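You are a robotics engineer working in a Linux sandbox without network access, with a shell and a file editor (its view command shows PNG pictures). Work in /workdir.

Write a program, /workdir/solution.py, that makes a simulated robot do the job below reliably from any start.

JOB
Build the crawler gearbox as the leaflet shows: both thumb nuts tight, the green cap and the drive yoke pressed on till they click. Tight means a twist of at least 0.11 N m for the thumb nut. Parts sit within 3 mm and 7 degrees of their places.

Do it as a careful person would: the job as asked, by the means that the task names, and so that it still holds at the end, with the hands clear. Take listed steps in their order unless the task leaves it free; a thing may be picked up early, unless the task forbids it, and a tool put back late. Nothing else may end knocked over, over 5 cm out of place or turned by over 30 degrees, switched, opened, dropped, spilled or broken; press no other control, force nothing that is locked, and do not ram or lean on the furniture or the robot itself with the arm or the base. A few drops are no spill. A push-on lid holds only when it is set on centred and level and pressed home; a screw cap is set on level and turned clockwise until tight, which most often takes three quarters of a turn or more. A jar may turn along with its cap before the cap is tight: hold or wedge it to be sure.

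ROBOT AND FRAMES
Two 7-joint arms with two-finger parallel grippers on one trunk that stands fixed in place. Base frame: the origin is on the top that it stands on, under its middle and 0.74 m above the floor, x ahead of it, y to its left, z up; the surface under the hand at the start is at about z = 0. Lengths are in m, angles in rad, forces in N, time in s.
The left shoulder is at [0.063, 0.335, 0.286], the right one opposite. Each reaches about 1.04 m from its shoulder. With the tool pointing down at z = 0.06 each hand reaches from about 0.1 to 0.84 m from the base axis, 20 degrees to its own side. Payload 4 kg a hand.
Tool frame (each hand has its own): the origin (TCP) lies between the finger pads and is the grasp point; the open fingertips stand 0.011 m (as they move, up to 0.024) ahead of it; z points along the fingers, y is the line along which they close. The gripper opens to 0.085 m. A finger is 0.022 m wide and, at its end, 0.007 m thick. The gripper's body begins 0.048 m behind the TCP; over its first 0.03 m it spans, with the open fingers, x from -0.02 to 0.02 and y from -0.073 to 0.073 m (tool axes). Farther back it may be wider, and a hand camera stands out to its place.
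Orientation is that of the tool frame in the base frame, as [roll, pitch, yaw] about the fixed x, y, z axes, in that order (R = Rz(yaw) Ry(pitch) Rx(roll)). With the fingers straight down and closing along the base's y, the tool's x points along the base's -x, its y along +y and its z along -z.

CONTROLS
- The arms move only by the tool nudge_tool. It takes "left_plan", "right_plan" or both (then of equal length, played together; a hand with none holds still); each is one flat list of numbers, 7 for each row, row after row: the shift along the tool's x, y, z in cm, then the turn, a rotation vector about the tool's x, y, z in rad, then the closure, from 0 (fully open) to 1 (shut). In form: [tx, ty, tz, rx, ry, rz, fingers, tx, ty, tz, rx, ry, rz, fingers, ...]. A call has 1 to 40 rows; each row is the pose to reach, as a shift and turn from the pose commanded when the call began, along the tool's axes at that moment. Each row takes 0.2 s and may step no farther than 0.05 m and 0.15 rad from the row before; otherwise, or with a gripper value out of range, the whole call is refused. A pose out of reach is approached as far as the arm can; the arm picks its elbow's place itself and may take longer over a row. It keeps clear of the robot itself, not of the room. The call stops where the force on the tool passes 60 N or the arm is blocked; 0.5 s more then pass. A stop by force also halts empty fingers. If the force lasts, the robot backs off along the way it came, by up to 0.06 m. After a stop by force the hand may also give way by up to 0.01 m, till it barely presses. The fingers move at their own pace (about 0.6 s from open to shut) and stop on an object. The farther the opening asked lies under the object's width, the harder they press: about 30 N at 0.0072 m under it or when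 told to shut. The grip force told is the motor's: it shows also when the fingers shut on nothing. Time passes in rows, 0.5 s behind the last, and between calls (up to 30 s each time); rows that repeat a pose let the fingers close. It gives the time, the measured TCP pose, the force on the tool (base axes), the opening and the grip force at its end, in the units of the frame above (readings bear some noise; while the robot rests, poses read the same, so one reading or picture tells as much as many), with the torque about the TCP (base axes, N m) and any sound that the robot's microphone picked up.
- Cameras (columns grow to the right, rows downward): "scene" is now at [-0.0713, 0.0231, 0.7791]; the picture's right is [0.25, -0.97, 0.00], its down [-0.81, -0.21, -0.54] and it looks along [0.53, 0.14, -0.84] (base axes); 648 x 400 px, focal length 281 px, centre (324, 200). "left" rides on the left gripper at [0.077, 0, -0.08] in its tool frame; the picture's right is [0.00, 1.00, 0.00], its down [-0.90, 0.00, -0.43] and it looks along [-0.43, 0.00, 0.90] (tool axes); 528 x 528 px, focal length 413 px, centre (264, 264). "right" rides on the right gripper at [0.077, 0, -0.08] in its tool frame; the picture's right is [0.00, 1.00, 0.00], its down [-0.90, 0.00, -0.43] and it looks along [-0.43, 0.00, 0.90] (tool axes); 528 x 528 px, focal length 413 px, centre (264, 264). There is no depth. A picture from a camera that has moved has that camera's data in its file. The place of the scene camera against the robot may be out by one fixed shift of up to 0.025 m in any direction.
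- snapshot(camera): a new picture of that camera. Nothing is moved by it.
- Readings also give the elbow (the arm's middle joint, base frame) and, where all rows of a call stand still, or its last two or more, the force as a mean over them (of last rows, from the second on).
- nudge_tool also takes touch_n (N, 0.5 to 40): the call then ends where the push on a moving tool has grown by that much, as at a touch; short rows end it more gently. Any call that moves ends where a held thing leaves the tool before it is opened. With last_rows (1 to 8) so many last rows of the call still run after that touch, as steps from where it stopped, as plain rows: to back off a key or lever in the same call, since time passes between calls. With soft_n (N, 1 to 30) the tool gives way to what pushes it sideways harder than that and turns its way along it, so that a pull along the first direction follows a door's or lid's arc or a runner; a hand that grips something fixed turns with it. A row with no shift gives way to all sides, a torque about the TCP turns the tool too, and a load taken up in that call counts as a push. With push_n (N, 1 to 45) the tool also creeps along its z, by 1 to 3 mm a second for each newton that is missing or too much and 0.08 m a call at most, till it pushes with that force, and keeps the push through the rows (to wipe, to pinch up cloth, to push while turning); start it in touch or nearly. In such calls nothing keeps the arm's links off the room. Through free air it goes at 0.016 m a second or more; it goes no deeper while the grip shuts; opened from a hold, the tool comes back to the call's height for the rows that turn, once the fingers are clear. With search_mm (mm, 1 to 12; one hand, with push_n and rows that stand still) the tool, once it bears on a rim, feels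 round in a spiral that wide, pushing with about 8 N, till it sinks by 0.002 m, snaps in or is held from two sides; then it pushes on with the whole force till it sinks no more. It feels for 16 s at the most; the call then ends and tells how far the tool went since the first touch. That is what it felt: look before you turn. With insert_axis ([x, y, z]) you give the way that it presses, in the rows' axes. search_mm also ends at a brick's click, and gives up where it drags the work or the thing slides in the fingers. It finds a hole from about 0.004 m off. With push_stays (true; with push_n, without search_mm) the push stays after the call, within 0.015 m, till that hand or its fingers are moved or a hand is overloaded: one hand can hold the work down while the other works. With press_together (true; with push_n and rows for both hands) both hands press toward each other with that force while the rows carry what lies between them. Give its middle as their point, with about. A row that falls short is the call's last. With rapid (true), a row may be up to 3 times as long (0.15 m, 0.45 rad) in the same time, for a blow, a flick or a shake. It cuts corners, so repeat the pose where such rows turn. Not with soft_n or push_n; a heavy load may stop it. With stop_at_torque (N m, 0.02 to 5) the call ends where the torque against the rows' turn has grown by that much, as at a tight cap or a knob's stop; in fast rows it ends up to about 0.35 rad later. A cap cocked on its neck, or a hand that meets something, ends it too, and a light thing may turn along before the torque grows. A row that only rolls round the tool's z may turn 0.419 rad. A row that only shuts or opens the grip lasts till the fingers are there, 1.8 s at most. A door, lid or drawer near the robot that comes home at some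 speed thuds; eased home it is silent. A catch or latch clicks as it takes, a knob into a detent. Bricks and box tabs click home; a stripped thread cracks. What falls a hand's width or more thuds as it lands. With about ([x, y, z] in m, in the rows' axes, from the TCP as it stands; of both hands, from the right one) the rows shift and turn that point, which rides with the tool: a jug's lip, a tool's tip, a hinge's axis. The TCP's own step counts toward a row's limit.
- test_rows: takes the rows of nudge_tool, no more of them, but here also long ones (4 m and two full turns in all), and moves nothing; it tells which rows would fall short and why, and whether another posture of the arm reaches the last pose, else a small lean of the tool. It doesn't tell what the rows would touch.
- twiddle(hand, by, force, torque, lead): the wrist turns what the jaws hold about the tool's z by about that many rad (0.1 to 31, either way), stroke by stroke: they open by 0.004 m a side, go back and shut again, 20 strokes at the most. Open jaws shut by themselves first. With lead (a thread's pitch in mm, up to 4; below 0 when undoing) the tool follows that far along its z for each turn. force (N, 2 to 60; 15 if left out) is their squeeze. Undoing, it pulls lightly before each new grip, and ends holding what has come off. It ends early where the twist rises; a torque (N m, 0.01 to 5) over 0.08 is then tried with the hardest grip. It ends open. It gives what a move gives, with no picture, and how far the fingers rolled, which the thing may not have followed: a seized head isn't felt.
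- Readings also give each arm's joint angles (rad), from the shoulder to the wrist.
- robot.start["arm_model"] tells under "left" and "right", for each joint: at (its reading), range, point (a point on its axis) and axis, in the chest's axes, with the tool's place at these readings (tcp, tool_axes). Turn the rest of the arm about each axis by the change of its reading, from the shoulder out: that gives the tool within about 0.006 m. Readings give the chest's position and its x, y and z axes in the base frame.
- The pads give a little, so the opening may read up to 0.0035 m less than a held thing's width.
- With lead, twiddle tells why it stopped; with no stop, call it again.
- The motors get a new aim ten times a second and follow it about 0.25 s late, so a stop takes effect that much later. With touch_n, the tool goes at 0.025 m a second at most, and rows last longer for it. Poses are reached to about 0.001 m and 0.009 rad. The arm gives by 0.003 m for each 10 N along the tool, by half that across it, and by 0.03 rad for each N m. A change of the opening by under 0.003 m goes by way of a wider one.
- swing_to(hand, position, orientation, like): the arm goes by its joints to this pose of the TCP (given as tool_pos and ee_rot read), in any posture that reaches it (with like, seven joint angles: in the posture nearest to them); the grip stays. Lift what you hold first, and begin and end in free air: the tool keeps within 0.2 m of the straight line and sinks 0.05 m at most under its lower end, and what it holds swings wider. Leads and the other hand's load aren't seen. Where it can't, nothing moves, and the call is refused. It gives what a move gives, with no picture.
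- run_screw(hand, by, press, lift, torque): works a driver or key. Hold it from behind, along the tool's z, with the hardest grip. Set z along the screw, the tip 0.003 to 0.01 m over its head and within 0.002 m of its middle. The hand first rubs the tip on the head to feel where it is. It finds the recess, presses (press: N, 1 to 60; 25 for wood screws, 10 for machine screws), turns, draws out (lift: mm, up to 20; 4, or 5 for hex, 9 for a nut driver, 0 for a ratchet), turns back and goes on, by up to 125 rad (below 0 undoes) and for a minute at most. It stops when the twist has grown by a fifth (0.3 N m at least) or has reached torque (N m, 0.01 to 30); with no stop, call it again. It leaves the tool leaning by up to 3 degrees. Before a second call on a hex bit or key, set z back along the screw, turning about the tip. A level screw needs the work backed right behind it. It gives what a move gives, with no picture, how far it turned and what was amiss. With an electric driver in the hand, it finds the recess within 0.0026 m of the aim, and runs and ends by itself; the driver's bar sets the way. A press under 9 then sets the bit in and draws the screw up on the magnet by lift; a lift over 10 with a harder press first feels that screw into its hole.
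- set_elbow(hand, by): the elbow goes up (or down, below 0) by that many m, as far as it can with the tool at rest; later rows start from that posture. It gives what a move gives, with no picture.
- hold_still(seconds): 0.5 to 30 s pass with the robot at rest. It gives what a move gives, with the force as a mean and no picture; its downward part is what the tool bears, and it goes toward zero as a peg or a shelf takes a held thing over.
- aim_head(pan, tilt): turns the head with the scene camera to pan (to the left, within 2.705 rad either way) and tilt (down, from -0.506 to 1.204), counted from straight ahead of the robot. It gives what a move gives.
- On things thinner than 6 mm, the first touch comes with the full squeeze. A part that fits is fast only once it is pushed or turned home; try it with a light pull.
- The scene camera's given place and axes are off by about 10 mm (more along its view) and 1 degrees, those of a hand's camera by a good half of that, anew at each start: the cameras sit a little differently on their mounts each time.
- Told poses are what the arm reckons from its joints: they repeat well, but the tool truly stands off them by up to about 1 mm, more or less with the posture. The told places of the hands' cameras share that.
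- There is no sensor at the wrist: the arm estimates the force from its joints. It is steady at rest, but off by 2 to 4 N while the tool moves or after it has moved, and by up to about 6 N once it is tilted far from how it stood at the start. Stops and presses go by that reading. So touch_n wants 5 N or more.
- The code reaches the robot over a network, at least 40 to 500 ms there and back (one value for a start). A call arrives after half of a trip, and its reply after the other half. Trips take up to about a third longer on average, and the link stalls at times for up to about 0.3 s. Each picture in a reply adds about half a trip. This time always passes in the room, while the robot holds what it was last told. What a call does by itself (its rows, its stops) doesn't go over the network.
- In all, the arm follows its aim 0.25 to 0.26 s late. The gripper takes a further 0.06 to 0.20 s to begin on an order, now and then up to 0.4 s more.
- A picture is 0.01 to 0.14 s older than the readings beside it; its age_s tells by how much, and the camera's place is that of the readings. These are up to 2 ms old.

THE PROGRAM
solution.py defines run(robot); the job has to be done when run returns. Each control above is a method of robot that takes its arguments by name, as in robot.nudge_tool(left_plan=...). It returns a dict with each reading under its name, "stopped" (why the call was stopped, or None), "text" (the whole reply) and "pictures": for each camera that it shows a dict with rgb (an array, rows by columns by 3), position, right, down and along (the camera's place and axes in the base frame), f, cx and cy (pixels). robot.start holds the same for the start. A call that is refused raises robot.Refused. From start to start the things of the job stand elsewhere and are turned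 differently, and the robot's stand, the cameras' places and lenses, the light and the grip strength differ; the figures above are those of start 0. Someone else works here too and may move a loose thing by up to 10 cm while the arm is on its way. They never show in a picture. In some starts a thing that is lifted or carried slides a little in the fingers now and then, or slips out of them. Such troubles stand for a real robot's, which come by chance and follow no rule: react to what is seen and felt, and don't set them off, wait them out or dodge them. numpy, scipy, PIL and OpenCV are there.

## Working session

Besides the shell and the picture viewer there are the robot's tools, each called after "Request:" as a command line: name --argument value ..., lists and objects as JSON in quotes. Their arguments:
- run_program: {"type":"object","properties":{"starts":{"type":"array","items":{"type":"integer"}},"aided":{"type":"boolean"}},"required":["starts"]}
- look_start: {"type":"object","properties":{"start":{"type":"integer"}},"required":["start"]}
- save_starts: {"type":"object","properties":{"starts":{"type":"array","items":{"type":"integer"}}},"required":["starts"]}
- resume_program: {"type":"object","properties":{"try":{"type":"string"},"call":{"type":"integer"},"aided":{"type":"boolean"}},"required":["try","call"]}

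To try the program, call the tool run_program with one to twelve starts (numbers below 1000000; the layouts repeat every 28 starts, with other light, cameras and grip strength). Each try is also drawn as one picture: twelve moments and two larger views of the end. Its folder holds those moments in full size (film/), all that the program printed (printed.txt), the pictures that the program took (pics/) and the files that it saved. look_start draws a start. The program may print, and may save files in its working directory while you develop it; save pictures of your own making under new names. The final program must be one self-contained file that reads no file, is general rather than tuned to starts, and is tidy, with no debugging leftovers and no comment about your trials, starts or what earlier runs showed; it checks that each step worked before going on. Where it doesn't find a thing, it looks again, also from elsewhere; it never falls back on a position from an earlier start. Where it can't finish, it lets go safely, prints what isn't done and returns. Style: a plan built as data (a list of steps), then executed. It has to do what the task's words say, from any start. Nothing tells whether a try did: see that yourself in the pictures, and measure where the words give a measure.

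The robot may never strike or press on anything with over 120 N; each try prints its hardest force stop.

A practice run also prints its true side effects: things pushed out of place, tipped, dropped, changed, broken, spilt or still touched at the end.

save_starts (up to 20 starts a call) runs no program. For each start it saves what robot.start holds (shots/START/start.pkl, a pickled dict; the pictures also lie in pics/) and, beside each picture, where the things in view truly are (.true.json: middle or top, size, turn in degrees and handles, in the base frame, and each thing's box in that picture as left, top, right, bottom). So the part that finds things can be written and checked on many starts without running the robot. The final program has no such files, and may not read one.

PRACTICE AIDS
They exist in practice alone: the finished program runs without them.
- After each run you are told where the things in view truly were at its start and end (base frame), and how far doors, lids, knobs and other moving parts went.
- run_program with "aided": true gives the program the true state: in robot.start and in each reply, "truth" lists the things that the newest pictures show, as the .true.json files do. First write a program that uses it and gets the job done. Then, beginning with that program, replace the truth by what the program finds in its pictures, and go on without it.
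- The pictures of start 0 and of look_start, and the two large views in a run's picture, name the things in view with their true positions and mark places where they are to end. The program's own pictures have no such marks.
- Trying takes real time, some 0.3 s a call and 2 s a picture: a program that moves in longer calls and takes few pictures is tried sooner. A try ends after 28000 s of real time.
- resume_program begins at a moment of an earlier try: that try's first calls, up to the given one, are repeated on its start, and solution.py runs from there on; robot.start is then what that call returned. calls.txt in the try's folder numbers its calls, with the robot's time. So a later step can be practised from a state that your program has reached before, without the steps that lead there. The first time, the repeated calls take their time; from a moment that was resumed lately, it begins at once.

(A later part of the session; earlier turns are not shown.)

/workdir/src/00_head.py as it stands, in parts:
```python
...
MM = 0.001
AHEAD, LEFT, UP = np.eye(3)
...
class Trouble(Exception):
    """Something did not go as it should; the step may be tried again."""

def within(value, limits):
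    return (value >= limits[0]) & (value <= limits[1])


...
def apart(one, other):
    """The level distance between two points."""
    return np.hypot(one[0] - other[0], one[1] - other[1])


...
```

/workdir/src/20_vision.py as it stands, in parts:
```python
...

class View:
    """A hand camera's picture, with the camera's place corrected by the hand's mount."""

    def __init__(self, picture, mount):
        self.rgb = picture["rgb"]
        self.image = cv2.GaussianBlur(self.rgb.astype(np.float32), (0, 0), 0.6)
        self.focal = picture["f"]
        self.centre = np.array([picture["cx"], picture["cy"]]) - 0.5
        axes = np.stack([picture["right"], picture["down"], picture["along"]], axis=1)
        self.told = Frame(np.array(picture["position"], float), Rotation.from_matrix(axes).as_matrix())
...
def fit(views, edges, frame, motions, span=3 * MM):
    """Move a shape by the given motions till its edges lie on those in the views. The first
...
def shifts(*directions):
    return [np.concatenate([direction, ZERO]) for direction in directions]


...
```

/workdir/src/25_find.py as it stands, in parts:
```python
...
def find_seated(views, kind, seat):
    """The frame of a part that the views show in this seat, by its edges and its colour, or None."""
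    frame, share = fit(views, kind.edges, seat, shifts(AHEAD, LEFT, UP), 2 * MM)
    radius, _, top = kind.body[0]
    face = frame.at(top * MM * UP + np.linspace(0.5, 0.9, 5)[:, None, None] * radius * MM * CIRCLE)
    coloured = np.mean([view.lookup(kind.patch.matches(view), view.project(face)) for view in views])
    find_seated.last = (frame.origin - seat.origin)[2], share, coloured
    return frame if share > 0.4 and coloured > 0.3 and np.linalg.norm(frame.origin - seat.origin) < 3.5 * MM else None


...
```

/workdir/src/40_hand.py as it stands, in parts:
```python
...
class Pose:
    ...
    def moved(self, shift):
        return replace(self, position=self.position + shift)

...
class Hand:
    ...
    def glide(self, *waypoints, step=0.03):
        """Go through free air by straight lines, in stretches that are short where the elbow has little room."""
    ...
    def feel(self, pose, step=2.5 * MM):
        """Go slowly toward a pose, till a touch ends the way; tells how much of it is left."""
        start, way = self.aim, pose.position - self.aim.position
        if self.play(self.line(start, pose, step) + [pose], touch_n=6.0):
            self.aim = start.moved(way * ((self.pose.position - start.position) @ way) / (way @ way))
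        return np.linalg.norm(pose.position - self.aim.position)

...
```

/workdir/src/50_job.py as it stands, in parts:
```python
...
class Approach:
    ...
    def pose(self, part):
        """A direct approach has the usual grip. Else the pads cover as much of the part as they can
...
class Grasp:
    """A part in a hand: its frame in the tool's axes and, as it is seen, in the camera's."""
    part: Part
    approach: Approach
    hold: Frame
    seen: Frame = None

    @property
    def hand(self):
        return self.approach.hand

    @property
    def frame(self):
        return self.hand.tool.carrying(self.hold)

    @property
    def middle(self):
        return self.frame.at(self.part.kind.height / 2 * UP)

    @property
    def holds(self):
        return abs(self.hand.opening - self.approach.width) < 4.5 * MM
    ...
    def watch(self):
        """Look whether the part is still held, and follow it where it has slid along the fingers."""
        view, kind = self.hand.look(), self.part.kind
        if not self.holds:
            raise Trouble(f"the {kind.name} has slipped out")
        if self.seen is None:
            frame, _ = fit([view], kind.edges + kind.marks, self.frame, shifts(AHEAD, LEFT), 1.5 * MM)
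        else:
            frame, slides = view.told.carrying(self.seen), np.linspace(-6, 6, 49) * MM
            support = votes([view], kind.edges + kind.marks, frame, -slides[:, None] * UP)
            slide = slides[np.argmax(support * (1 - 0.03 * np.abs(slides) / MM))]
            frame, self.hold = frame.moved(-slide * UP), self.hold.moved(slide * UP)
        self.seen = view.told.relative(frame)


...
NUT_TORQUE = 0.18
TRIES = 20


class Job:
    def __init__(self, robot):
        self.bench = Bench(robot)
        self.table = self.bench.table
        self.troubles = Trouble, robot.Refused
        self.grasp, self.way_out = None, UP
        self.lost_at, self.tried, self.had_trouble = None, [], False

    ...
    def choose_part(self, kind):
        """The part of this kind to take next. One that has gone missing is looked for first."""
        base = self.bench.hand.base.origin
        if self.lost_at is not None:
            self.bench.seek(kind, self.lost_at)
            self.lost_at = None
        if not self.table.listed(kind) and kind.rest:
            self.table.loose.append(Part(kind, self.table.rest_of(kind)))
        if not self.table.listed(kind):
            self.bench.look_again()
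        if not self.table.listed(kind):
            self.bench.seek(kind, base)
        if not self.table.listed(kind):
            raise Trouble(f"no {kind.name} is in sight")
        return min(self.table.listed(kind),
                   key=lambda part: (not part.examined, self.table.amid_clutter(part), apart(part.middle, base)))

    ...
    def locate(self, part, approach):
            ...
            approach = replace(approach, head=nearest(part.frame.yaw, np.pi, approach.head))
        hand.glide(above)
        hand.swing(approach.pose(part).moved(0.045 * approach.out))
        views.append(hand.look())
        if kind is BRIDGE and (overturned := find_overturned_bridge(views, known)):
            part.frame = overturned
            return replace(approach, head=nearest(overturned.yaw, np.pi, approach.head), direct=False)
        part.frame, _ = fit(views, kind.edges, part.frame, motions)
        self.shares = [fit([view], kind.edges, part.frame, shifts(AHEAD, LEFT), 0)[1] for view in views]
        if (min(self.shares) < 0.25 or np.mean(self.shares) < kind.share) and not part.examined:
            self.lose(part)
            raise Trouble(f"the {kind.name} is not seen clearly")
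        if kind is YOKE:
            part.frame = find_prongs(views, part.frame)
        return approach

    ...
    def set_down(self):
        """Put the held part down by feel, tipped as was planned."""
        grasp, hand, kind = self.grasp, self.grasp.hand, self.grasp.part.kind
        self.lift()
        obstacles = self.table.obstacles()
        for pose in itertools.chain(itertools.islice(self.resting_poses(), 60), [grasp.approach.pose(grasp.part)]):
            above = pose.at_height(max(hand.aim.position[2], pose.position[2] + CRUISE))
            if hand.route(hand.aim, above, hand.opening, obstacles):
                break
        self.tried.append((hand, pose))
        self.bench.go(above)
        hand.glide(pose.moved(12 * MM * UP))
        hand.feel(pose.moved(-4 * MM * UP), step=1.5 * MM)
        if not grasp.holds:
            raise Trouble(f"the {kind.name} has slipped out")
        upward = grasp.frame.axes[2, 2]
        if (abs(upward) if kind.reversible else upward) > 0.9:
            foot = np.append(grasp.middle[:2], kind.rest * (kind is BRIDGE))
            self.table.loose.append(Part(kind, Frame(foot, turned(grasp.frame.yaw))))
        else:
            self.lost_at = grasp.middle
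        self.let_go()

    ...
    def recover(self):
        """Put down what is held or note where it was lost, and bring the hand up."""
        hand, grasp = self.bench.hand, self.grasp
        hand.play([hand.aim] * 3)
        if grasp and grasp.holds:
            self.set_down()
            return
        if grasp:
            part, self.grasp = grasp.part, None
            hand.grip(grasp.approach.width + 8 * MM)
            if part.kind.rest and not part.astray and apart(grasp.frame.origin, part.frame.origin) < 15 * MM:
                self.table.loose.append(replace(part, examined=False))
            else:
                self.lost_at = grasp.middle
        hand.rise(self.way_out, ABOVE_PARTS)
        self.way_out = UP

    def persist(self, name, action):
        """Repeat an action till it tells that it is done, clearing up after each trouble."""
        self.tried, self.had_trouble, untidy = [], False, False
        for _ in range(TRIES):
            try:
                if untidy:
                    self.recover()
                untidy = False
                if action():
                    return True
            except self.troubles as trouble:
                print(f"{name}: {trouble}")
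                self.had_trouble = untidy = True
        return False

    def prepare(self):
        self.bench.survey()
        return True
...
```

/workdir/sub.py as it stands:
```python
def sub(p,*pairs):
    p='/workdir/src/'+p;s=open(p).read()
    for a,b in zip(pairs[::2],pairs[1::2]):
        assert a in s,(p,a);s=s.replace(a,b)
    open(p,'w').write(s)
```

```bash
cd /workdir && ls runs | tail -15; ls runs/033_start17 | grep -v '^v[0-9]\|^ex\|^state' ; cat runs/033_start17/printed.txt | tail -20; grep -n "LOST\|!!" runs/033_start17/log.txt | head -30; sed -n '/def find_by_edges/,/return None/p' src/27_strays.py; cat sm.py; cat mock.py
```

```text
032_start23
032_start24
032_start25
033_start14
033_start15
033_start16
033_start17
033_start18
033_start19
033_start20
033_start21
033_start22
033_start23
033_start24
033_start25
calls.txt
film
film.png
log.txt
pics
printed.txt
solution.py
t')
                              ^^^^^^^^^^^^^^^^^^^^^^^^^^^^^^^^^^^^
RuntimeError: dev time limit

8:  LOST #226 nudge_tool from [149.    8.9  89.1] to [271.5  43.3 119.8] 0.0
10:!! first lower bearing: the right hand did not get there: stopped in row 8 (right hand): the held thing left the tool; the commanded pose is now the measured one
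126:  LOST #914 nudge_tool from [136.1 235.2  19.8] to [152.5 235.3 114.3] 0.0
128:!! middle upper bearing: the right hand did not get there: stopped in row 1 (right hand): the held thing left the tool; the commanded pose is now the measured one
144:!! middle upper bearing: the left hand did not get there: test
150:!! middle upper bearing: the fingers did not close on the bearing
171:!! output upper bearing: no bearing is in sight
184:!! output upper bearing: no bearing is in sight
199:!! output upper bearing: no bearing is in sight
def find_by_edges(kind, novelties, views):
    """The part, more or less upright, whose edges show where the views have something new, or None."""
    novelty = max(novelties, key=lambda novelty: novelty.region.sum())
    ray = novelty.view.on_level(novelty.middle, kind.height / 2 + spread(0, 76 * MM, 2 * MM)[:, None])
    feet = (ray[:, None] + block(ZERO, 6 * MM, 6 * MM, 0)).reshape(-1, 3) - kind.height / 2 * UP
    frame = Frame(feet[0], np.eye(3))
    frame = frame.moved(feet[votes(views, kind.edges, frame, feet - feet[0]).argmax()] - feet[0])
    upright, share = fit(views, kind.edges, frame, shifts(AHEAD, LEFT, UP))
    frame, motions = upright, shifts(AHEAD, LEFT, UP) + turns(kind.width / 2, AHEAD, LEFT)
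    for _ in range(3):
        frame, tilted_share = fit(views, kind.edges, frame, motions, 0)
    astray = tilted_share > share + 0.12
    if not astray:
        frame = upright.moved(-upright.origin[2] * UP * (abs(upright.origin[2]) < 2.5 * MM))
    if max(share, tilted_share) > 0.6 and frame.origin[2] > -1 * MM and novelty.overlap(kind, frame) > 0.5:
        return Part(kind, frame, astray=astray, examined=True)
    return None
import sys,re
# compact summary: troubles, drops, seeks, odd checks
for r in sys.argv[1:]:
    out=[];step='-';said=None
    for l in open(f'runs/{r}/log.txt').read().split('\n'):
        t=None;l=re.sub(r' +',' ',l).replace('[ ','[').replace(' ]',']');w=l.split()
        z=lambda s:re.sub(r'\.\d*','',s)
        if l.startswith('STEP'): step=w[1]
        elif l.startswith('survey') and '{}' not in l: t=l[:120]
        elif l.startswith(' approach') and ('lean 0.00' not in l or 'turn 0.00' not in l or 'slack 6' in l or 'aside' in l): t='A'+l[l.index(']')+1:].replace(' head ',' h').replace(' lean ',' l').replace(' turn ',' t').replace(' slack ',' s').replace(' call ',' #').replace('left','L').replace('right','R')
        elif l.startswith(' located') and min(map(float,w[-2:]))<.45: t='loc %s %s/%s'%(w[1],w[-2],w[-1])
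        elif l.startswith(' watch') and abs(float(w[3]))>.6: t='slide %s %s'%(w[1],w[3])
        elif l.startswith(' ELBOW') and 125<abs(int(w[2])) and 'E' in __import__('os').environ: t='E'+w[1][0]+w[2]
        elif 'leant' in l: t='LEANT'+w[0]
        elif 'search_mm' in l: t='S'
        elif 'heard' in l and 'snap' not in l: t='<'+l.split('heard')[1][2:8]+'>'
        elif l.startswith(' LOST'): t='LOST'+z(l[l.index('from')+4:l.index(' to ')])
        elif l.startswith(' DROP'): t=z(l[1:])
        elif l.startswith(' seek'): t='seek'
        elif l.startswith(' examined'): t='ex '+w[1]+(z(l[l.index('['):l.index(']')+1])+'-' if 'None' in l else ' '+z(l[l.rindex('['):l.rindex(']')+1])+l[l.rindex(']')+1:].replace(' tilt ',' t').replace(' yaw ',' y').replace(' astray ',' a'))
        elif l.startswith(' set_down'): t='put'+z(l[9:l.index(']')+1])+l[l.index(']')+1:].replace(' head ',' h').replace(' lean ',' l')
        elif l.startswith(' check') and (abs(float(w[3]))>1.5 or float(w[5])<.45 or float(w[8])<.3): t='chk %s %s/%s/%s'%(w[1],w[3],w[5],w[8])
        elif l.startswith(' !! swept'): t='SWEPT'+z(l[12:])
        elif l.startswith('GOT'): t=l
        elif l.startswith('!!'): t='!'+l.split(': ',1)[-1].replace('the ','').replace('there is ','').replace('fingers ','')[:40]
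        elif l.startswith('END') or l.startswith('FAILED') or 'Error' in l: t=l[:90]
        if t and out and (t+';'==out[-1] or t.startswith(('El3','put')) and 0): t=None
        if t:
            if said!=step: out.append('\n  %s:'%step);said=step
            out.append(t+';')
    print('==',r,' '.join(out)[:int(__import__('os').environ.get('W',2500))])
# offline smoke test of the built dev solution.py with an ideal kinematic robot
import os,sys,glob,pickle,numpy as np
os.chdir('/workdir');src=open('solution.py').read();os.makedirs('/tmp/mock',exist_ok=True);os.chdir('/tmp/mock');open('log.txt','w')
exec(compile(src,'solution.py','exec'))
class Fake:
    class Refused(Exception): pass
    def __init__(s): s.start=pickle.load(open('/workdir/shots/0/start.pkl','rb'));s.r=dict(s.start);s.width=0;s.pics=[];s.r['text']='';s.r['stopped']=None;s.job=None
    def put(s,side,F):
        s.r[side+'_tool_pos']=list(F.origin);s.r[side+'_ee_rot']=list(Rotation.from_matrix(F.axes).as_euler('xyz'));h=[h for h in s.job.bench.hands if h.side==side][0]
        s.r[side+'_joint angles']=h.joints(Pose(F.origin,np.arctan2(F.axes[0,1],-F.axes[1,1]),np.arctan2(-F.axes[2,0],-F.axes[2,2]))) or [0]*7;s.r[side+'_elbow']=h.shoulder+(0,0,.4);s.r['clock']+=1
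    def nudge_tool(s,left_plan=None,right_plan=None,**o):
        side='left' if left_plan else 'right';a=np.array(left_plan or right_plan).reshape(-1,7);assert len(a)<=40,len(a)
        assert np.linalg.norm(np.diff(a[:,:3],axis=0,prepend=0),axis=1).max()<5.01
        F=Frame(np.array(s.r[side+'_tool_pos']),Rotation.from_euler('xyz',s.r[side+'_ee_rot']).as_matrix()).carrying(Frame(a[-1,:3]/100,Rotation.from_rotvec(a[-1,3:6]).as_matrix()))
        s.put(side,F);s.r[side+'_opening']=max(s.width,.0851*(1-a[-1,6]));return dict(s.r)
    def swing_to(s,hand,position,orientation,like): s.put(hand,Frame(np.array(position),Rotation.from_euler('xyz',orientation).as_matrix()));return dict(s.r)
    def set_elbow(s,**k): return dict(s.r)
    def snapshot(s,camera): return dict(s.r,pictures={camera:s.pics.pop(0) if s.pics else s.start['pictures'][camera]},text='')
def load(run,step):
    f=Fake();R=_Robot(f);job=_undump(f'/workdir/runs/{run}/state{step:02d}.pkl',R)[0];_S['job']=f.job=job;_S['last']=f.r
    if not hasattr(job.table,'plate'): job.table.plate=np.zeros((0,3))
    job.bench.slants=itertools.cycle((0,.5))
    for h in job.bench.hands: h.offsets=[];h.elbow_limit=.035;f.put(h.side,h.aim.frame)
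    return f,job
pic=lambda run,n:pickle.load(open(glob.glob(f'/workdir/runs/{run}/v{n:03d}_*')[0],'rb'))['pic']
if __name__=='__main__':
    f,job=load('026_start38',4);part=_undump('/workdir/runs/026_start38/ex070.pkl')['part'];job.table.loose.append(part)
    try: job.take(part)
    except Trouble as e: log('trouble',e)
    job.recover()
    f,job=load('026_start34',0);part=_undump('/workdir/runs/026_start34/ex043.pkl')['part'];job.table.loose.append(part);f.width=.007;job.take(part);job.set_down()
    f,job=load('026_start37',18);ns=sorted(int(x.split('/v')[-1][:3]) for x in glob.glob('/workdir/runs/026_start37/v*_18.pkl'));f.pics=[pic('026_start37',n) for n in ns[-2:]]
    job.table.loose=[p for p in job.table.loose if p.kind is not YOKE]
    cal=pickle.load(open(glob.glob(f'/workdir/runs/026_start37/v{ns[-1]:03d}_*')[0],'rb'))['side'];job.bench.hand=[h for h in job.bench.hands if h.side==cal][0]
    log(job.accept(PLAN[18]));job.locate=lambda p,a:a;f.width=.017;Grasp.watch=lambda s:None;job.take(job.choose_part(YOKE));h=job.grasp.hand;log(h.aim);job.bring(PLAN[18]);log(h.aim,job.grasp.frame.yaw,h.base.yaw);job.insert(PLAN[18])
    f,job=load('026_start37',0);Job.locate=lambda s,p,a:a;t=Job.take
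    def take(s,p): f.width=p.kind.width;t(s,p)
    Job.take=take;g=Hand.grip
    def grip(s,o): g(s,o)
    f.r['clock']=2900;zoo(job,np.random.default_rng(0))
    _print(''.join(l for l in open('log.txt') if not l.startswith('  #'))[:3000])
```

```bash
cd /workdir && ls runs/033_start17/film; sed -n 118,200p runs/033_start17/log.txt | cut -c1-200
```

```text
00_0s.png
01_102s.png
02_204s.png
03_487s.png
04_743s.png
05_1125s.png
06_1537s.png
07_2213s.png
08_2587s.png
09_3179s.png
10_3713s.png
11_4402s.png
 watch v120 slide 0.00 w21.6
 watch v121 slide 0.00 w21.6
  #883 nudge_tool {'touch_n': 6.0} t1231 [276.9  45.8  74.3] F [-0.3, -0.6, 0.9] M [0.27, 0.08, 0.03] w21.6 stopped in row 17: TOUCH
   foot [-37.9  -0.1  47.3] left 3.3
 check v123 dz 0.2 share 0.81 True col 0.53
STEP 13 middle upper bearing call 898
 approach bearing [133.7 234.8   0. ] right head 0.00 lean 0.25 turn 0.00 slack 12 call 898
 located v125 [131.1 235.2   0. ] yaw 0.000 shares 1.00 0.99
  LOST #914 nudge_tool from [136.1 235.2  19.8] to [152.5 235.3 114.3] 0.0
  #915 nudge_tool {} t1278 [152.2 234.9 113.9] F [-0.1, -1.8, 0.5] M [0.3, 0.03, -0.07] w0.0 stopped in row 1: the held thing left the tool
!! middle upper bearing: the right hand did not get there: stopped in row 1 (right hand): the held thing left the tool; the commanded pose is now the measured one
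 check v127 dz -0.6 share 0.17 False col 0.00
 seek bearing [153.6 235.   91.2] v127
 examined v132 [153.6 235.   12. ] None
 examined v143 [295.5  83.   12. ] None
 examined v146 [295.9  62.2  12. ] None
 examined v149 [299.8  63.   50. ] None
 ELBOW right -134 [309.3 -19.1 137.6] h-1.05 l0.15 [  95.  -110.9  643. ] [ 144.2 -174.9  668.1]
  #1125 set_elbow {'by': 0.2} t1587 [309.7 -19.1 137.9] F [-0.2, 0.0, 0.0] M [0.38, 0.08, -0.14] w85.1 right hand out of reach, approached as far as the arm can: row 1
 examined v152 [300.8  -4.4  24. ] None
 examined v155 [300.2 -50.9  24. ] None
 approach bearing [487.3 242.8   0. ] left head -1.57 lean 0.00 turn 0.00 slack 12 call 1166
 located v157 [486.2 242.9   0. ] yaw 0.000 shares 1.00 0.99
 watch v158 slide 0.00 w22.1
  #1201 nudge_tool {} t1697 [295.7  35.9 119.8] F [0.0, -0.7, -0.2] M [0.24, 0.13, -0.03] w34.0 heard: thud
  DROP bearing [295.7  35.7  92.6]
!! middle upper bearing: the left hand did not get there: test
 check v160 dz 1.1 share 0.16 False col 0.00
 seek bearing [295.8  35.8  96.1] v160
 examined v165 [344.4  56.1  24. ] [355.3  58.9   5.9] tilt 0.21 yaw 0.00 astray 1
 approach bearing [356.   59.    2.5] right head 1.57 lean 0.25 turn 0.03 slack 12 call 1255
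  #1261 nudge_tool {'touch_n': 6.0} t1804 [355.5  58.4  29.4] F [0.1, -0.6, -0.2] M [0.33, -0.09, 0.04] w33.6 stopped in row 9: TOUCH
!! middle upper bearing: the fingers did not close on the bearing
 check v167 dz -0.5 share 0.18 False col 0.00
 seek bearing [355.3  58.9   5.9] v167
 examined v172 [366.6  38.6  12. ] [361.5  57.8   3.5] tilt 0.00 yaw 0.70 astray 0
 approach bearing [361.5  57.8   0. ] left head -1.39 lean 0.00 turn 0.00 slack 12 call 1311
 located v174 [361.   57.9   0. ] yaw 0.700 shares 1.00 1.00
 watch v175 slide 0.00 w21.2
 watch v176 slide 0.00 w21.2
  #1343 nudge_tool {'touch_n': 6.0} t1937 [277.1  15.   74.1] F [-0.5, -0.1, 1.8] M [0.14, 0.05, 0.25] w21.2 stopped in row 8: TOUCH
   foot [-7.4  0.1 46.2] left 2.4
 check v178 dz 0.2 share 0.93 True col 0.68
STEP 14 output upper bearing call 1358
 seek bearing [277.    7.8   0. ] v186
 examined v191 [277.    7.8  12. ] None
 examined v202 [301.4  -7.   28. ] None
 examined v205 [300.2  51.6  38. ] None
 examined v208 [295.8  60.7  12. ] None
 examined v211 [295.4  84.   12. ] None
 examined v214 [391.1  81.7  12. ] None
 examined v217 [302.2  -2.4  12. ] None
 examined v220 [300.  -60.6  40. ] None
!! output upper bearing: no bearing is in sight
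 check v222 dz -0.4 share 0.15 False col 0.00
 seek bearing [277.    7.8   0. ] v230
 examined v235 [277.    7.8  12. ] None
 examined v246 [299.8  -3.8  28. ] None
 examined v249 [298.8  56.   40. ] None
 examined v252 [295.6  85.   12. ] None
 examined v255 [390.7  82.5  12. ] None
 examined v256 [-49.5 -76.   12. ] None
 examined v259 [298.7  28.3  40. ] None
 examined v262 [299.6 -62.3  40. ] None
 examined v265 [241.7 -70.4  12. ] None
 examined v268 [309.1 -90.4  12. ] None
!! output upper bearing: no bearing is in sight
 check v270 dz -0.7 share 0.24 False col 0.00
 seek bearing [277.    7.8   0. ] v278
 examined v283 [277.    7.8  12. ] None
 examined v294 [300.9  -5.9  28. ] None
 examined v297 [299.7  46.3  28. ] None
 examined v300 [298.8  70.5  44. ] None
 examined v303 [295.3  83.5  12. ] None
 examined v306 [390.2  83.1  12. ] None
 ELBOW left 142 [292.6   7.3 125.1] h3.08 l0.15 [277.2 245.8 637. ] [215.  222.  661.9]
  #2554 set_elbow {'by': 0.2} t3657 [292.6   7.1 125.5] F [-0.1, 0.6, -0.9] M [-0.17, 0.0, 0.07] w85.1 left hand out of reach, approached as far as the arm can: row 1
 examined v309 [302.5  -3.6  10. ] None
 examined v312 [298.6  46.5  40. ] None
 examined v315 [300.2 -49.5  22. ] None
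 examined v318 [300.1 -57.8  32. ] None
!! output upper bearing: no bearing is in sight
 check v320 dz -0.1 share 0.23 False col 0.00
```

View /workdir/runs/033_start17/film.png

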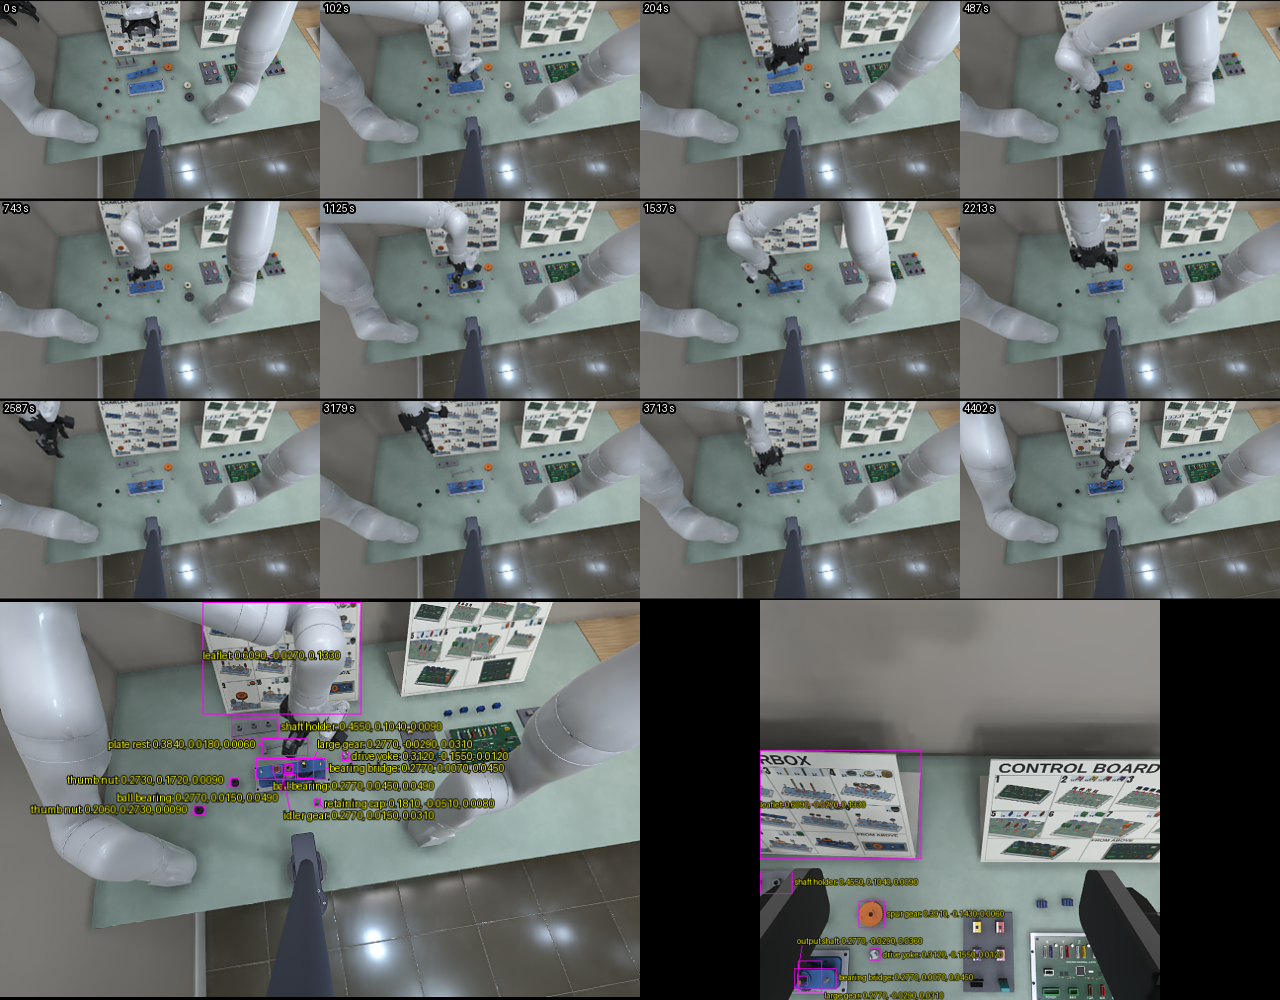

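```bash
cd /workdir && cat t48.py; python3 t48.py 2>&1 | tail -70
```

```text
import glob,re,collections
car=collections.Counter();lost=collections.Counter();det=[]
for f in sorted(glob.glob('runs/0[23]*/log.txt')):
    kind=None;direct=True;lines=open(f).read().split('\n')
    for i,l in enumerate(lines):
        m=re.match(r' approach (.*?) \[.*lean (\S+) turn (\S+)',l)
        if m: kind=m[1];car[kind]+=1
        if l.startswith('  LOST') and not any('DROP' in x for x in lines[max(0,i-2):i+3]):
            lost[kind]+=1;det.append((f[5:-8],kind,re.sub(r' +',' ',l[l.index('from'):])[:70]))
for k in car: print(k,car[k],lost[k])
for d in det: print(*d)
bearing 530 13
long shaft 141 2
short shaft 110 1
output shaft 96 0
small gear 103 3
idler gear 98 1
large gear 107 1
spacer 210 1
bridge 116 9
thumb nut 244 3
spur gear 81 0
drive yoke 153 3
green cap 127 2
020_start2 None from [134. 25.4 88.1] tcp [133.7 25.1 115.2] to [227.6 -4.7 115.7] 0.0
020_start2 None from [ 170.5 -202.6 20.7] tcp [ 170.5 -202.9 44.8] to [ 170.6 -202.6 1
021_start11 None from [423.8 20.9 6.2] tcp [423.7 21. 57.4] to [423.9 20.8 77.4] 0.0
021_start11 None from [ 354.5 -158. 19.3] tcp [ 354.5 -158.4 43.5] to [ 355.1 -158. 112
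021_start2 None from [ 45.3 -94.6 87.7] tcp [ 45.3 -100.6 117.6] to [ 150.1 -115.7 52.
021_start6 None from [394.8 -59.2 87.7] tcp [394.7 -59.3 138.8] to [227.1 -34.1 139.5]
021_start7 None from [ 329.3 -280.9 87.7] tcp [ 329.3 -280.8 116.2] to [ 307.4 -134.1 
024_start33 bearing from [335. 179.1 88.1] to [275.8 -56.8 119.4] 0.0
024_start35 bearing from [319.9 116.6 19.8] to [320.1 117.3 84.8] 0.0
024_start37 thumb nut from [154.9 180.7 88.6] to [220. 54.2 119.2] 0.0
025_start33 long shaft from [467.3 3.5 87.8] to [276.1 -55.8 160.3] 0.0
025_start33 bearing from [295.1 189.9 87.9] to [279.1 -51.4 119.8] 0.0
026_start28 bearing from [156.9 16.5 88.4] to [276.7 45.7 115.9] 0.0
026_start34 bearing from [207.9 -2.4 93.2] to [227.1 -5.3 114.9] 0.0173
026_start36 bearing from [356.4 168.2 19.4] to [356.1 168.4 115.2] 0.0107
028_start56 drive yoke from [277.1 -31.1 88.3] to [196.3 -30.5 117.5] 0.0
028_start63 drive yoke from [225.8 -80.1 88.5] to [ 227.5 -158.3 116.6] 0.0
028_start66 thumb nut from [299.9 225.3 125.9] to [285.7 224.5 150.3] 0.0
028_start68 bridge from [277.6 8.1 81.8] to [277.8 8.3 89.9] 0.0
031_start85 green cap from [ 80.8 -63.7 108.2] to [155.1 -59.6 136.6] 0.0
031_start87 short shaft from [ 395.4 -109.2 4. ] to [394.1 -61.7 47.8] 0.0
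031_start91 drive yoke from [156.5 106.1 28.5] to [162.8 123.8 151. ] 0.0
031_start91 spacer from [245.2 120.3 88.1] to [267.6 -58.2 128.5] 0.0
031_start91 large gear from [ 404.1 -146.3 121.2] to [ 391.1 -155.4 69.3] 0.0
031_start92 bridge from [382.2 12.1 31.6] to [382.3 12.7 112.9] 0.0
031_start93 long shaft from [ 328.8 -134.7 4. ] to [ 340.4 -102.6 33.9] 0.0
031_start97 bearing from [ 42.8 261.4 0. ] to [ 46.3 246. 35. ] 0.0
032_start14 bearing from [229.9 224.4 88.6] to [244.7 152.2 120.1] 0.0
032_start16 thumb nut from [351. 192.7 88.3] to [278.7 -4.7 120.5] 0.0
032_start21 bearing from [277.1 -54.7 82.4] to [277.5 -54.4 83.1] 0.008
032_start24 bridge from [365.2 -13.2 87.6] to [318.9 -54.1 120.7] 0.0
032_start24 bridge from [ 341. -100.6 31.2] to [ 340.5 -100.5 112. ] 0.025
032_start24 bridge from [365.2 -12.6 88.5] to [364.9 -12. 123.1] 0.0
032_start24 bridge from [326.8 -14.7 12.5] to [329.1 -13.1 59.4] 0.0
033_start14 small gear from [138.6 -96.3 88.4] to [277.5 45.3 114.6] 0.0
033_start17 bearing from [149. 8.9 89.1] to [271.5 43.3 119.8] 0.0
033_start17 bearing from [136.1 235.2 19.8] to [152.5 235.3 114.3] 0.0
033_start18 small gear from [122.7 -14.1 19.7] to [122.7 -14.1 115.7] 0.0
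033_start18 small gear from [139.1 -55.6 20. ] to [139.2 -55.2 115.6] 0.0
033_start19 bridge from [307.3 -34.9 31.4] to [307. -35.3 260.1] 0.028
033_start19 bearing from [207. 203.4 88.1] to [225.9 -22.3 119.7] 0.0
033_start21 bearing from [345.1 132.5 88.2] to [276.4 -55.7 115.6] 0.0
033_start22 green cap from [195.5 56.3 -0. ] to [195.5 55.7 48.6] 0.0
033_start24 bridge from [ 399.6 -120.3 378.6] to [ 400.2 -107.6 389.3] 0.0312
033_start24 bridge from [400.1 0.9 339.4] to [399.7 -23.5 339.4] 0.0281
033_start24 idler gear from [ 364.4 -293.9 65.6] to [ 364.5 -293.9 113.4] 0.0187
```

```bash
cd /workdir && grep -n -A14 "LOST.*0.028$" runs/033_start19/log.txt | cut -c1-230; echo; grep -n -B6 -A16 "LOST.*0.0312" runs/033_start24/log.txt | cut -c1-230; echo; grep -n -B3 -A10 "LOST.*0.0187" runs/033_start24/log.txt | cut -c1-230; head -5 runs/033_start24/calls.txt | cut -c1-300
```

```text
10:  LOST #225 nudge_tool from [307.3 -34.9  31.4] to [307.  -35.3 260.1] 0.028
11- !! handed over to left [39.7 -0.1 12.3] call 281
12-   foot [-6.6 81.2 16.2] left 0.0
13- set_down [307.4   4.4  31. ] head -1.56 lean 0.00
14-STEP 0 first lower bearing call 298
15- approach bearing [83.9  5.9  0. ] left head -0.26 lean 0.65 turn 0.00 slack 12 call 298
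16- located v31 [83.3  6.1  0. ] yaw 0.000 shares 1.00 0.97
17-  #317 nudge_tool {'touch_n': 6.0} t512 [146.1 -46.7  26.3] F [-1.2, 1.6, 1.1] M [-0.25, -0.27, 0.21] w21.2 stopped in row 12: TOUCH
18-   foot [  2.9 -87.2   0. ] left 4.0
19- set_down [146.1 -46.6  26.3] head -0.26 lean 0.65
20- approach bearing [139.9 -45.    0. ] left head -1.57 lean 0.00 turn 0.00 slack 12 call 320
21- located v33 [140.5 -44.9   0. ] yaw 0.000 shares 1.00 1.00
22- watch v34 slide 0.00 w22.0
23- watch v35 slide 0.00 w22.0
24-  #344 nudge_tool {'touch_n': 6.0} t550 [227.1  -4.3  44. ] F [-0.6, -0.3, 3.0] M [-0.08, -0.21, -0.12] w22.0 stopped in row 7: TOUCH

6-cal right [-6.5  4.5 -2.1 -2.3 -5.7 -8. ] [276.9 -92.3   0. ] -1.5705
7-survey 20 {}
8-STEP -1 flip
9- approach bridge [365.6 -14.2  10.7] right head 1.62 lean 0.00 turn 0.00 slack 12 call 215
10- located v28 [365.3 -14.   11.1] yaw -1.519 shares 0.72 0.66
11- watch v29 slide 0.00 w33.9
12:  LOST #258 nudge_tool from [ 399.6 -120.3  378.6] to [ 400.2 -107.6  389.3] 0.0312
13-  LOST #271 nudge_tool from [400.1   0.9 339.4] to [399.7 -23.5 339.4] 0.0281
14- !! handed over to left [40.1 -0.4 12.3] call 288
15-   foot [-77.8  88.9  14.5] left 0.0
16- set_down [363.2  25.8  31.3] head -1.52 lean 0.00
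17-STEP 0 first lower bearing call 304
18- approach bearing [185.9   2.9   0. ] left head -1.57 lean 0.00 turn 0.00 slack 12 call 304
19- located v31 [186.2   2.7   0. ] yaw 0.000 shares 1.00 1.00
20- watch v32 slide 0.00 w21.1
21- watch v33 slide 0.00 w21.1
22-  #327 nudge_tool {'touch_n': 6.0} t562 [277.2 -54.5  44.4] F [-1.0, 0.1, 0.3] M [0.22, -0.12, -0.18] w21.1 stopped in row 7: TOUCH
23-   foot [-37.5   0.2  17.2] left 3.2
24- check v35 dz -0.1 share 1.00 True col 0.70
25-STEP 1 middle lower bearing call 342
26- approach bearing [ 417.2 -147.9    0. ] left head -1.57 lean 0.00 turn 0.00 slack 12 call 342
27- located v37 [ 417.4 -147.8    0. ] yaw 0.000 shares 1.00 1.00
28- watch v38 slide 0.00 w21.8

83- approach idler gear [ 364.1 -294.     0. ] right head 1.57 lean 0.00 turn 0.00 slack 12 call 661
84- located v77 [ 364.5 -293.9    0. ] yaw 0.000 shares 1.00 0.96
85- watch v78 slide 0.00 w38.2
86:  LOST #693 nudge_tool from [ 364.4 -293.9   65.6] to [ 364.5 -293.9  113.4] 0.0187
87-  #693 nudge_tool {} t1192 [ 364.5 -293.9  113.4] F [1.8, -1.7, -1.4] M [0.38, 0.27, -0.21] w18.7 heard: thud
88-  #694 nudge_tool {} t1193 [ 364.1 -293.9  112.9] F [0.6, -0.8, 1.5] M [0.22, 0.17, -0.26] w0.0 stopped in row 1: the held thing left the tool
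89-!! idler gear: the right hand did not get there: stopped in row 1 (right hand): the held thing left the tool; the commanded pose is now the measured one
90- check v80 dz -1.3 share 0.17 False col 0.02
91- seek idler gear [ 364.2 -293.9   95.4] v80
92- examined v85 [ 364.2 -293.9   12. ] None
93- examined v92 [ 366.9 -238.6   12. ] [ 367.1 -235.6    7.5] tilt 0.00 yaw 0.00 astray 0
94- approach idler gear [ 367.1 -235.6    0. ] right head 1.57 lean 0.00 turn 0.00 slack 12 call 829
95- located v94 [ 367.2 -235.7    0. ] yaw 0.000 shares 0.99 0.96
96- watch v95 slide 0.00 w38.6
1 2.3 s set_elbow
2 3.8 s nudge_tool
3 5.0 s set_elbow
4 6.5 s nudge_tool
5 15.6 s swing_to
```

```bash
cd /workdir && cp -r src old/src_ctx9 && cat sub.py && python3 - <<'E'
from sub import sub
sub('src/25_find.py','''    find_seated.last = (frame.origin - seat.origin)[2], share, coloured
''','')
sub('src/50_job.py','''        self.shares = [fit([view], kind.edges, part.frame, shifts(AHEAD, LEFT), 0)[1] for view in views]
        if (min(self.shares) < 0.25 or np.mean(self.shares) < kind.share) and not part.examined:''',
'''        shares = [fit([view], kind.edges, part.frame, shifts(AHEAD, LEFT), 0)[1] for view in views]
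        if (min(shares) < 0.25 or np.mean(shares) < kind.share) and not part.examined:''',
'''TRIES = 20
''','''TRIES, SEARCHES = 20, 3
''',
'''        self.troubles = Trouble, robot.Refused
''','''        self.troubles = Trouble, robot.Refused, *UNREADABLE
''',
'''raise Trouble(f"no {kind.name} is in sight")''','''raise Missing(f"no {kind.name} is in sight")''',
'''        hand.glide(pose.moved(12 * MM * UP))
        hand.feel(pose.moved(-4 * MM * UP), step=1.5 * MM)
        if not grasp.holds:
''','''        hand.glide(pose.moved((12 if grasp.holds else 28) * MM * UP))
        hand.feel(pose.moved(-4 * MM * UP), step=1.5 * MM)
        if not hand.grips:
''',
'''        """Put the held part down by feel, tipped as was planned."""''',
'''        """Put the held part down by feel, tipped as was planned. One that has shifted may hang lower."""''',
'''        if grasp and grasp.holds:
            self.set_down()''','''        if grasp and hand.grips:
            self.set_down()''',
'''        self.tried, self.had_trouble, untidy = [], False, False
        for _ in range(TRIES):''','''        self.tried, self.had_trouble, untidy, searches = [], False, False, 0
        for _ in range(TRIES):''',
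'''                self.had_trouble = untidy = True
''','''                self.had_trouble = untidy = True
                searches += isinstance(trouble, Missing)
                if searches == SEARCHES:
                    break
''',
'''            raise Trouble(f"the {kind.name} has slipped out")
        if self.seen is None:''','''            raise Trouble(f"the {kind.name} has slipped")
        if self.seen is None:''',
)
sub('src/00_head.py','''

def within(value, limits):''','''

class Missing(Trouble):
    """A part was searched for all over the table and not found."""


def within(value, limits):''')
sub('src/20_vision.py','''class View:
''','''UNREADABLE = ValueError, IndexError, ZeroDivisionError, cv2.error


class View:
''')
sub('src/40_hand.py','''    @property
    def along_base(self):''','''    @property
    def grips(self):
        """Whether the fingers are told to shut and something keeps them apart."""
        return self.closure == 1 and self.opening > 3 * MM

    @property
    def along_base(self):''')
E
./build.sh; python3 lint.py solution.py
```

```text
def sub(p,*pairs):
    p='/workdir/src/'+p;s=open(p).read()
    for a,b in zip(pairs[::2],pairs[1::2]):
        assert a in s,(p,a);s=s.replace(a,b)
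    open(p,'w').write(s)
long 212 121 return np.concatenate([cylinder(low * MM * UP, rad
long 301 125 Patch((0.03, 0.18), (0.02, 0.18), (-0.45, 9), (12,
long 657 122 top, prong = 7.2 * MM * CIRCLE + 13.3 * MM * UP, b
long 1136 121 if max(self.sign * UPPER_ARM * np.sin(raised) * np
long 1176 121 for out, back in sorted(itertools.product(ways_out
long 1533 125 turn += np.clip(np.clip(lean + turn, -0.6, 0.6) - 
long 1558 122 for aside, lean, quarters, hand in itertools.produ
long 1714 122 fits = room([beyond], approach.opening, obstacles)Traceback (most recent call last):
  File "<stdin>", line 2, in <module>
  File "/workdir/sub.py", line 2, in sub
    p='/workdir/src/'+p;s=open(p).read()
                          ~~~~^^^
FileNotFoundError: [Errno 2] No such file or directory: '/workdir/src/src/25_find.py'
```

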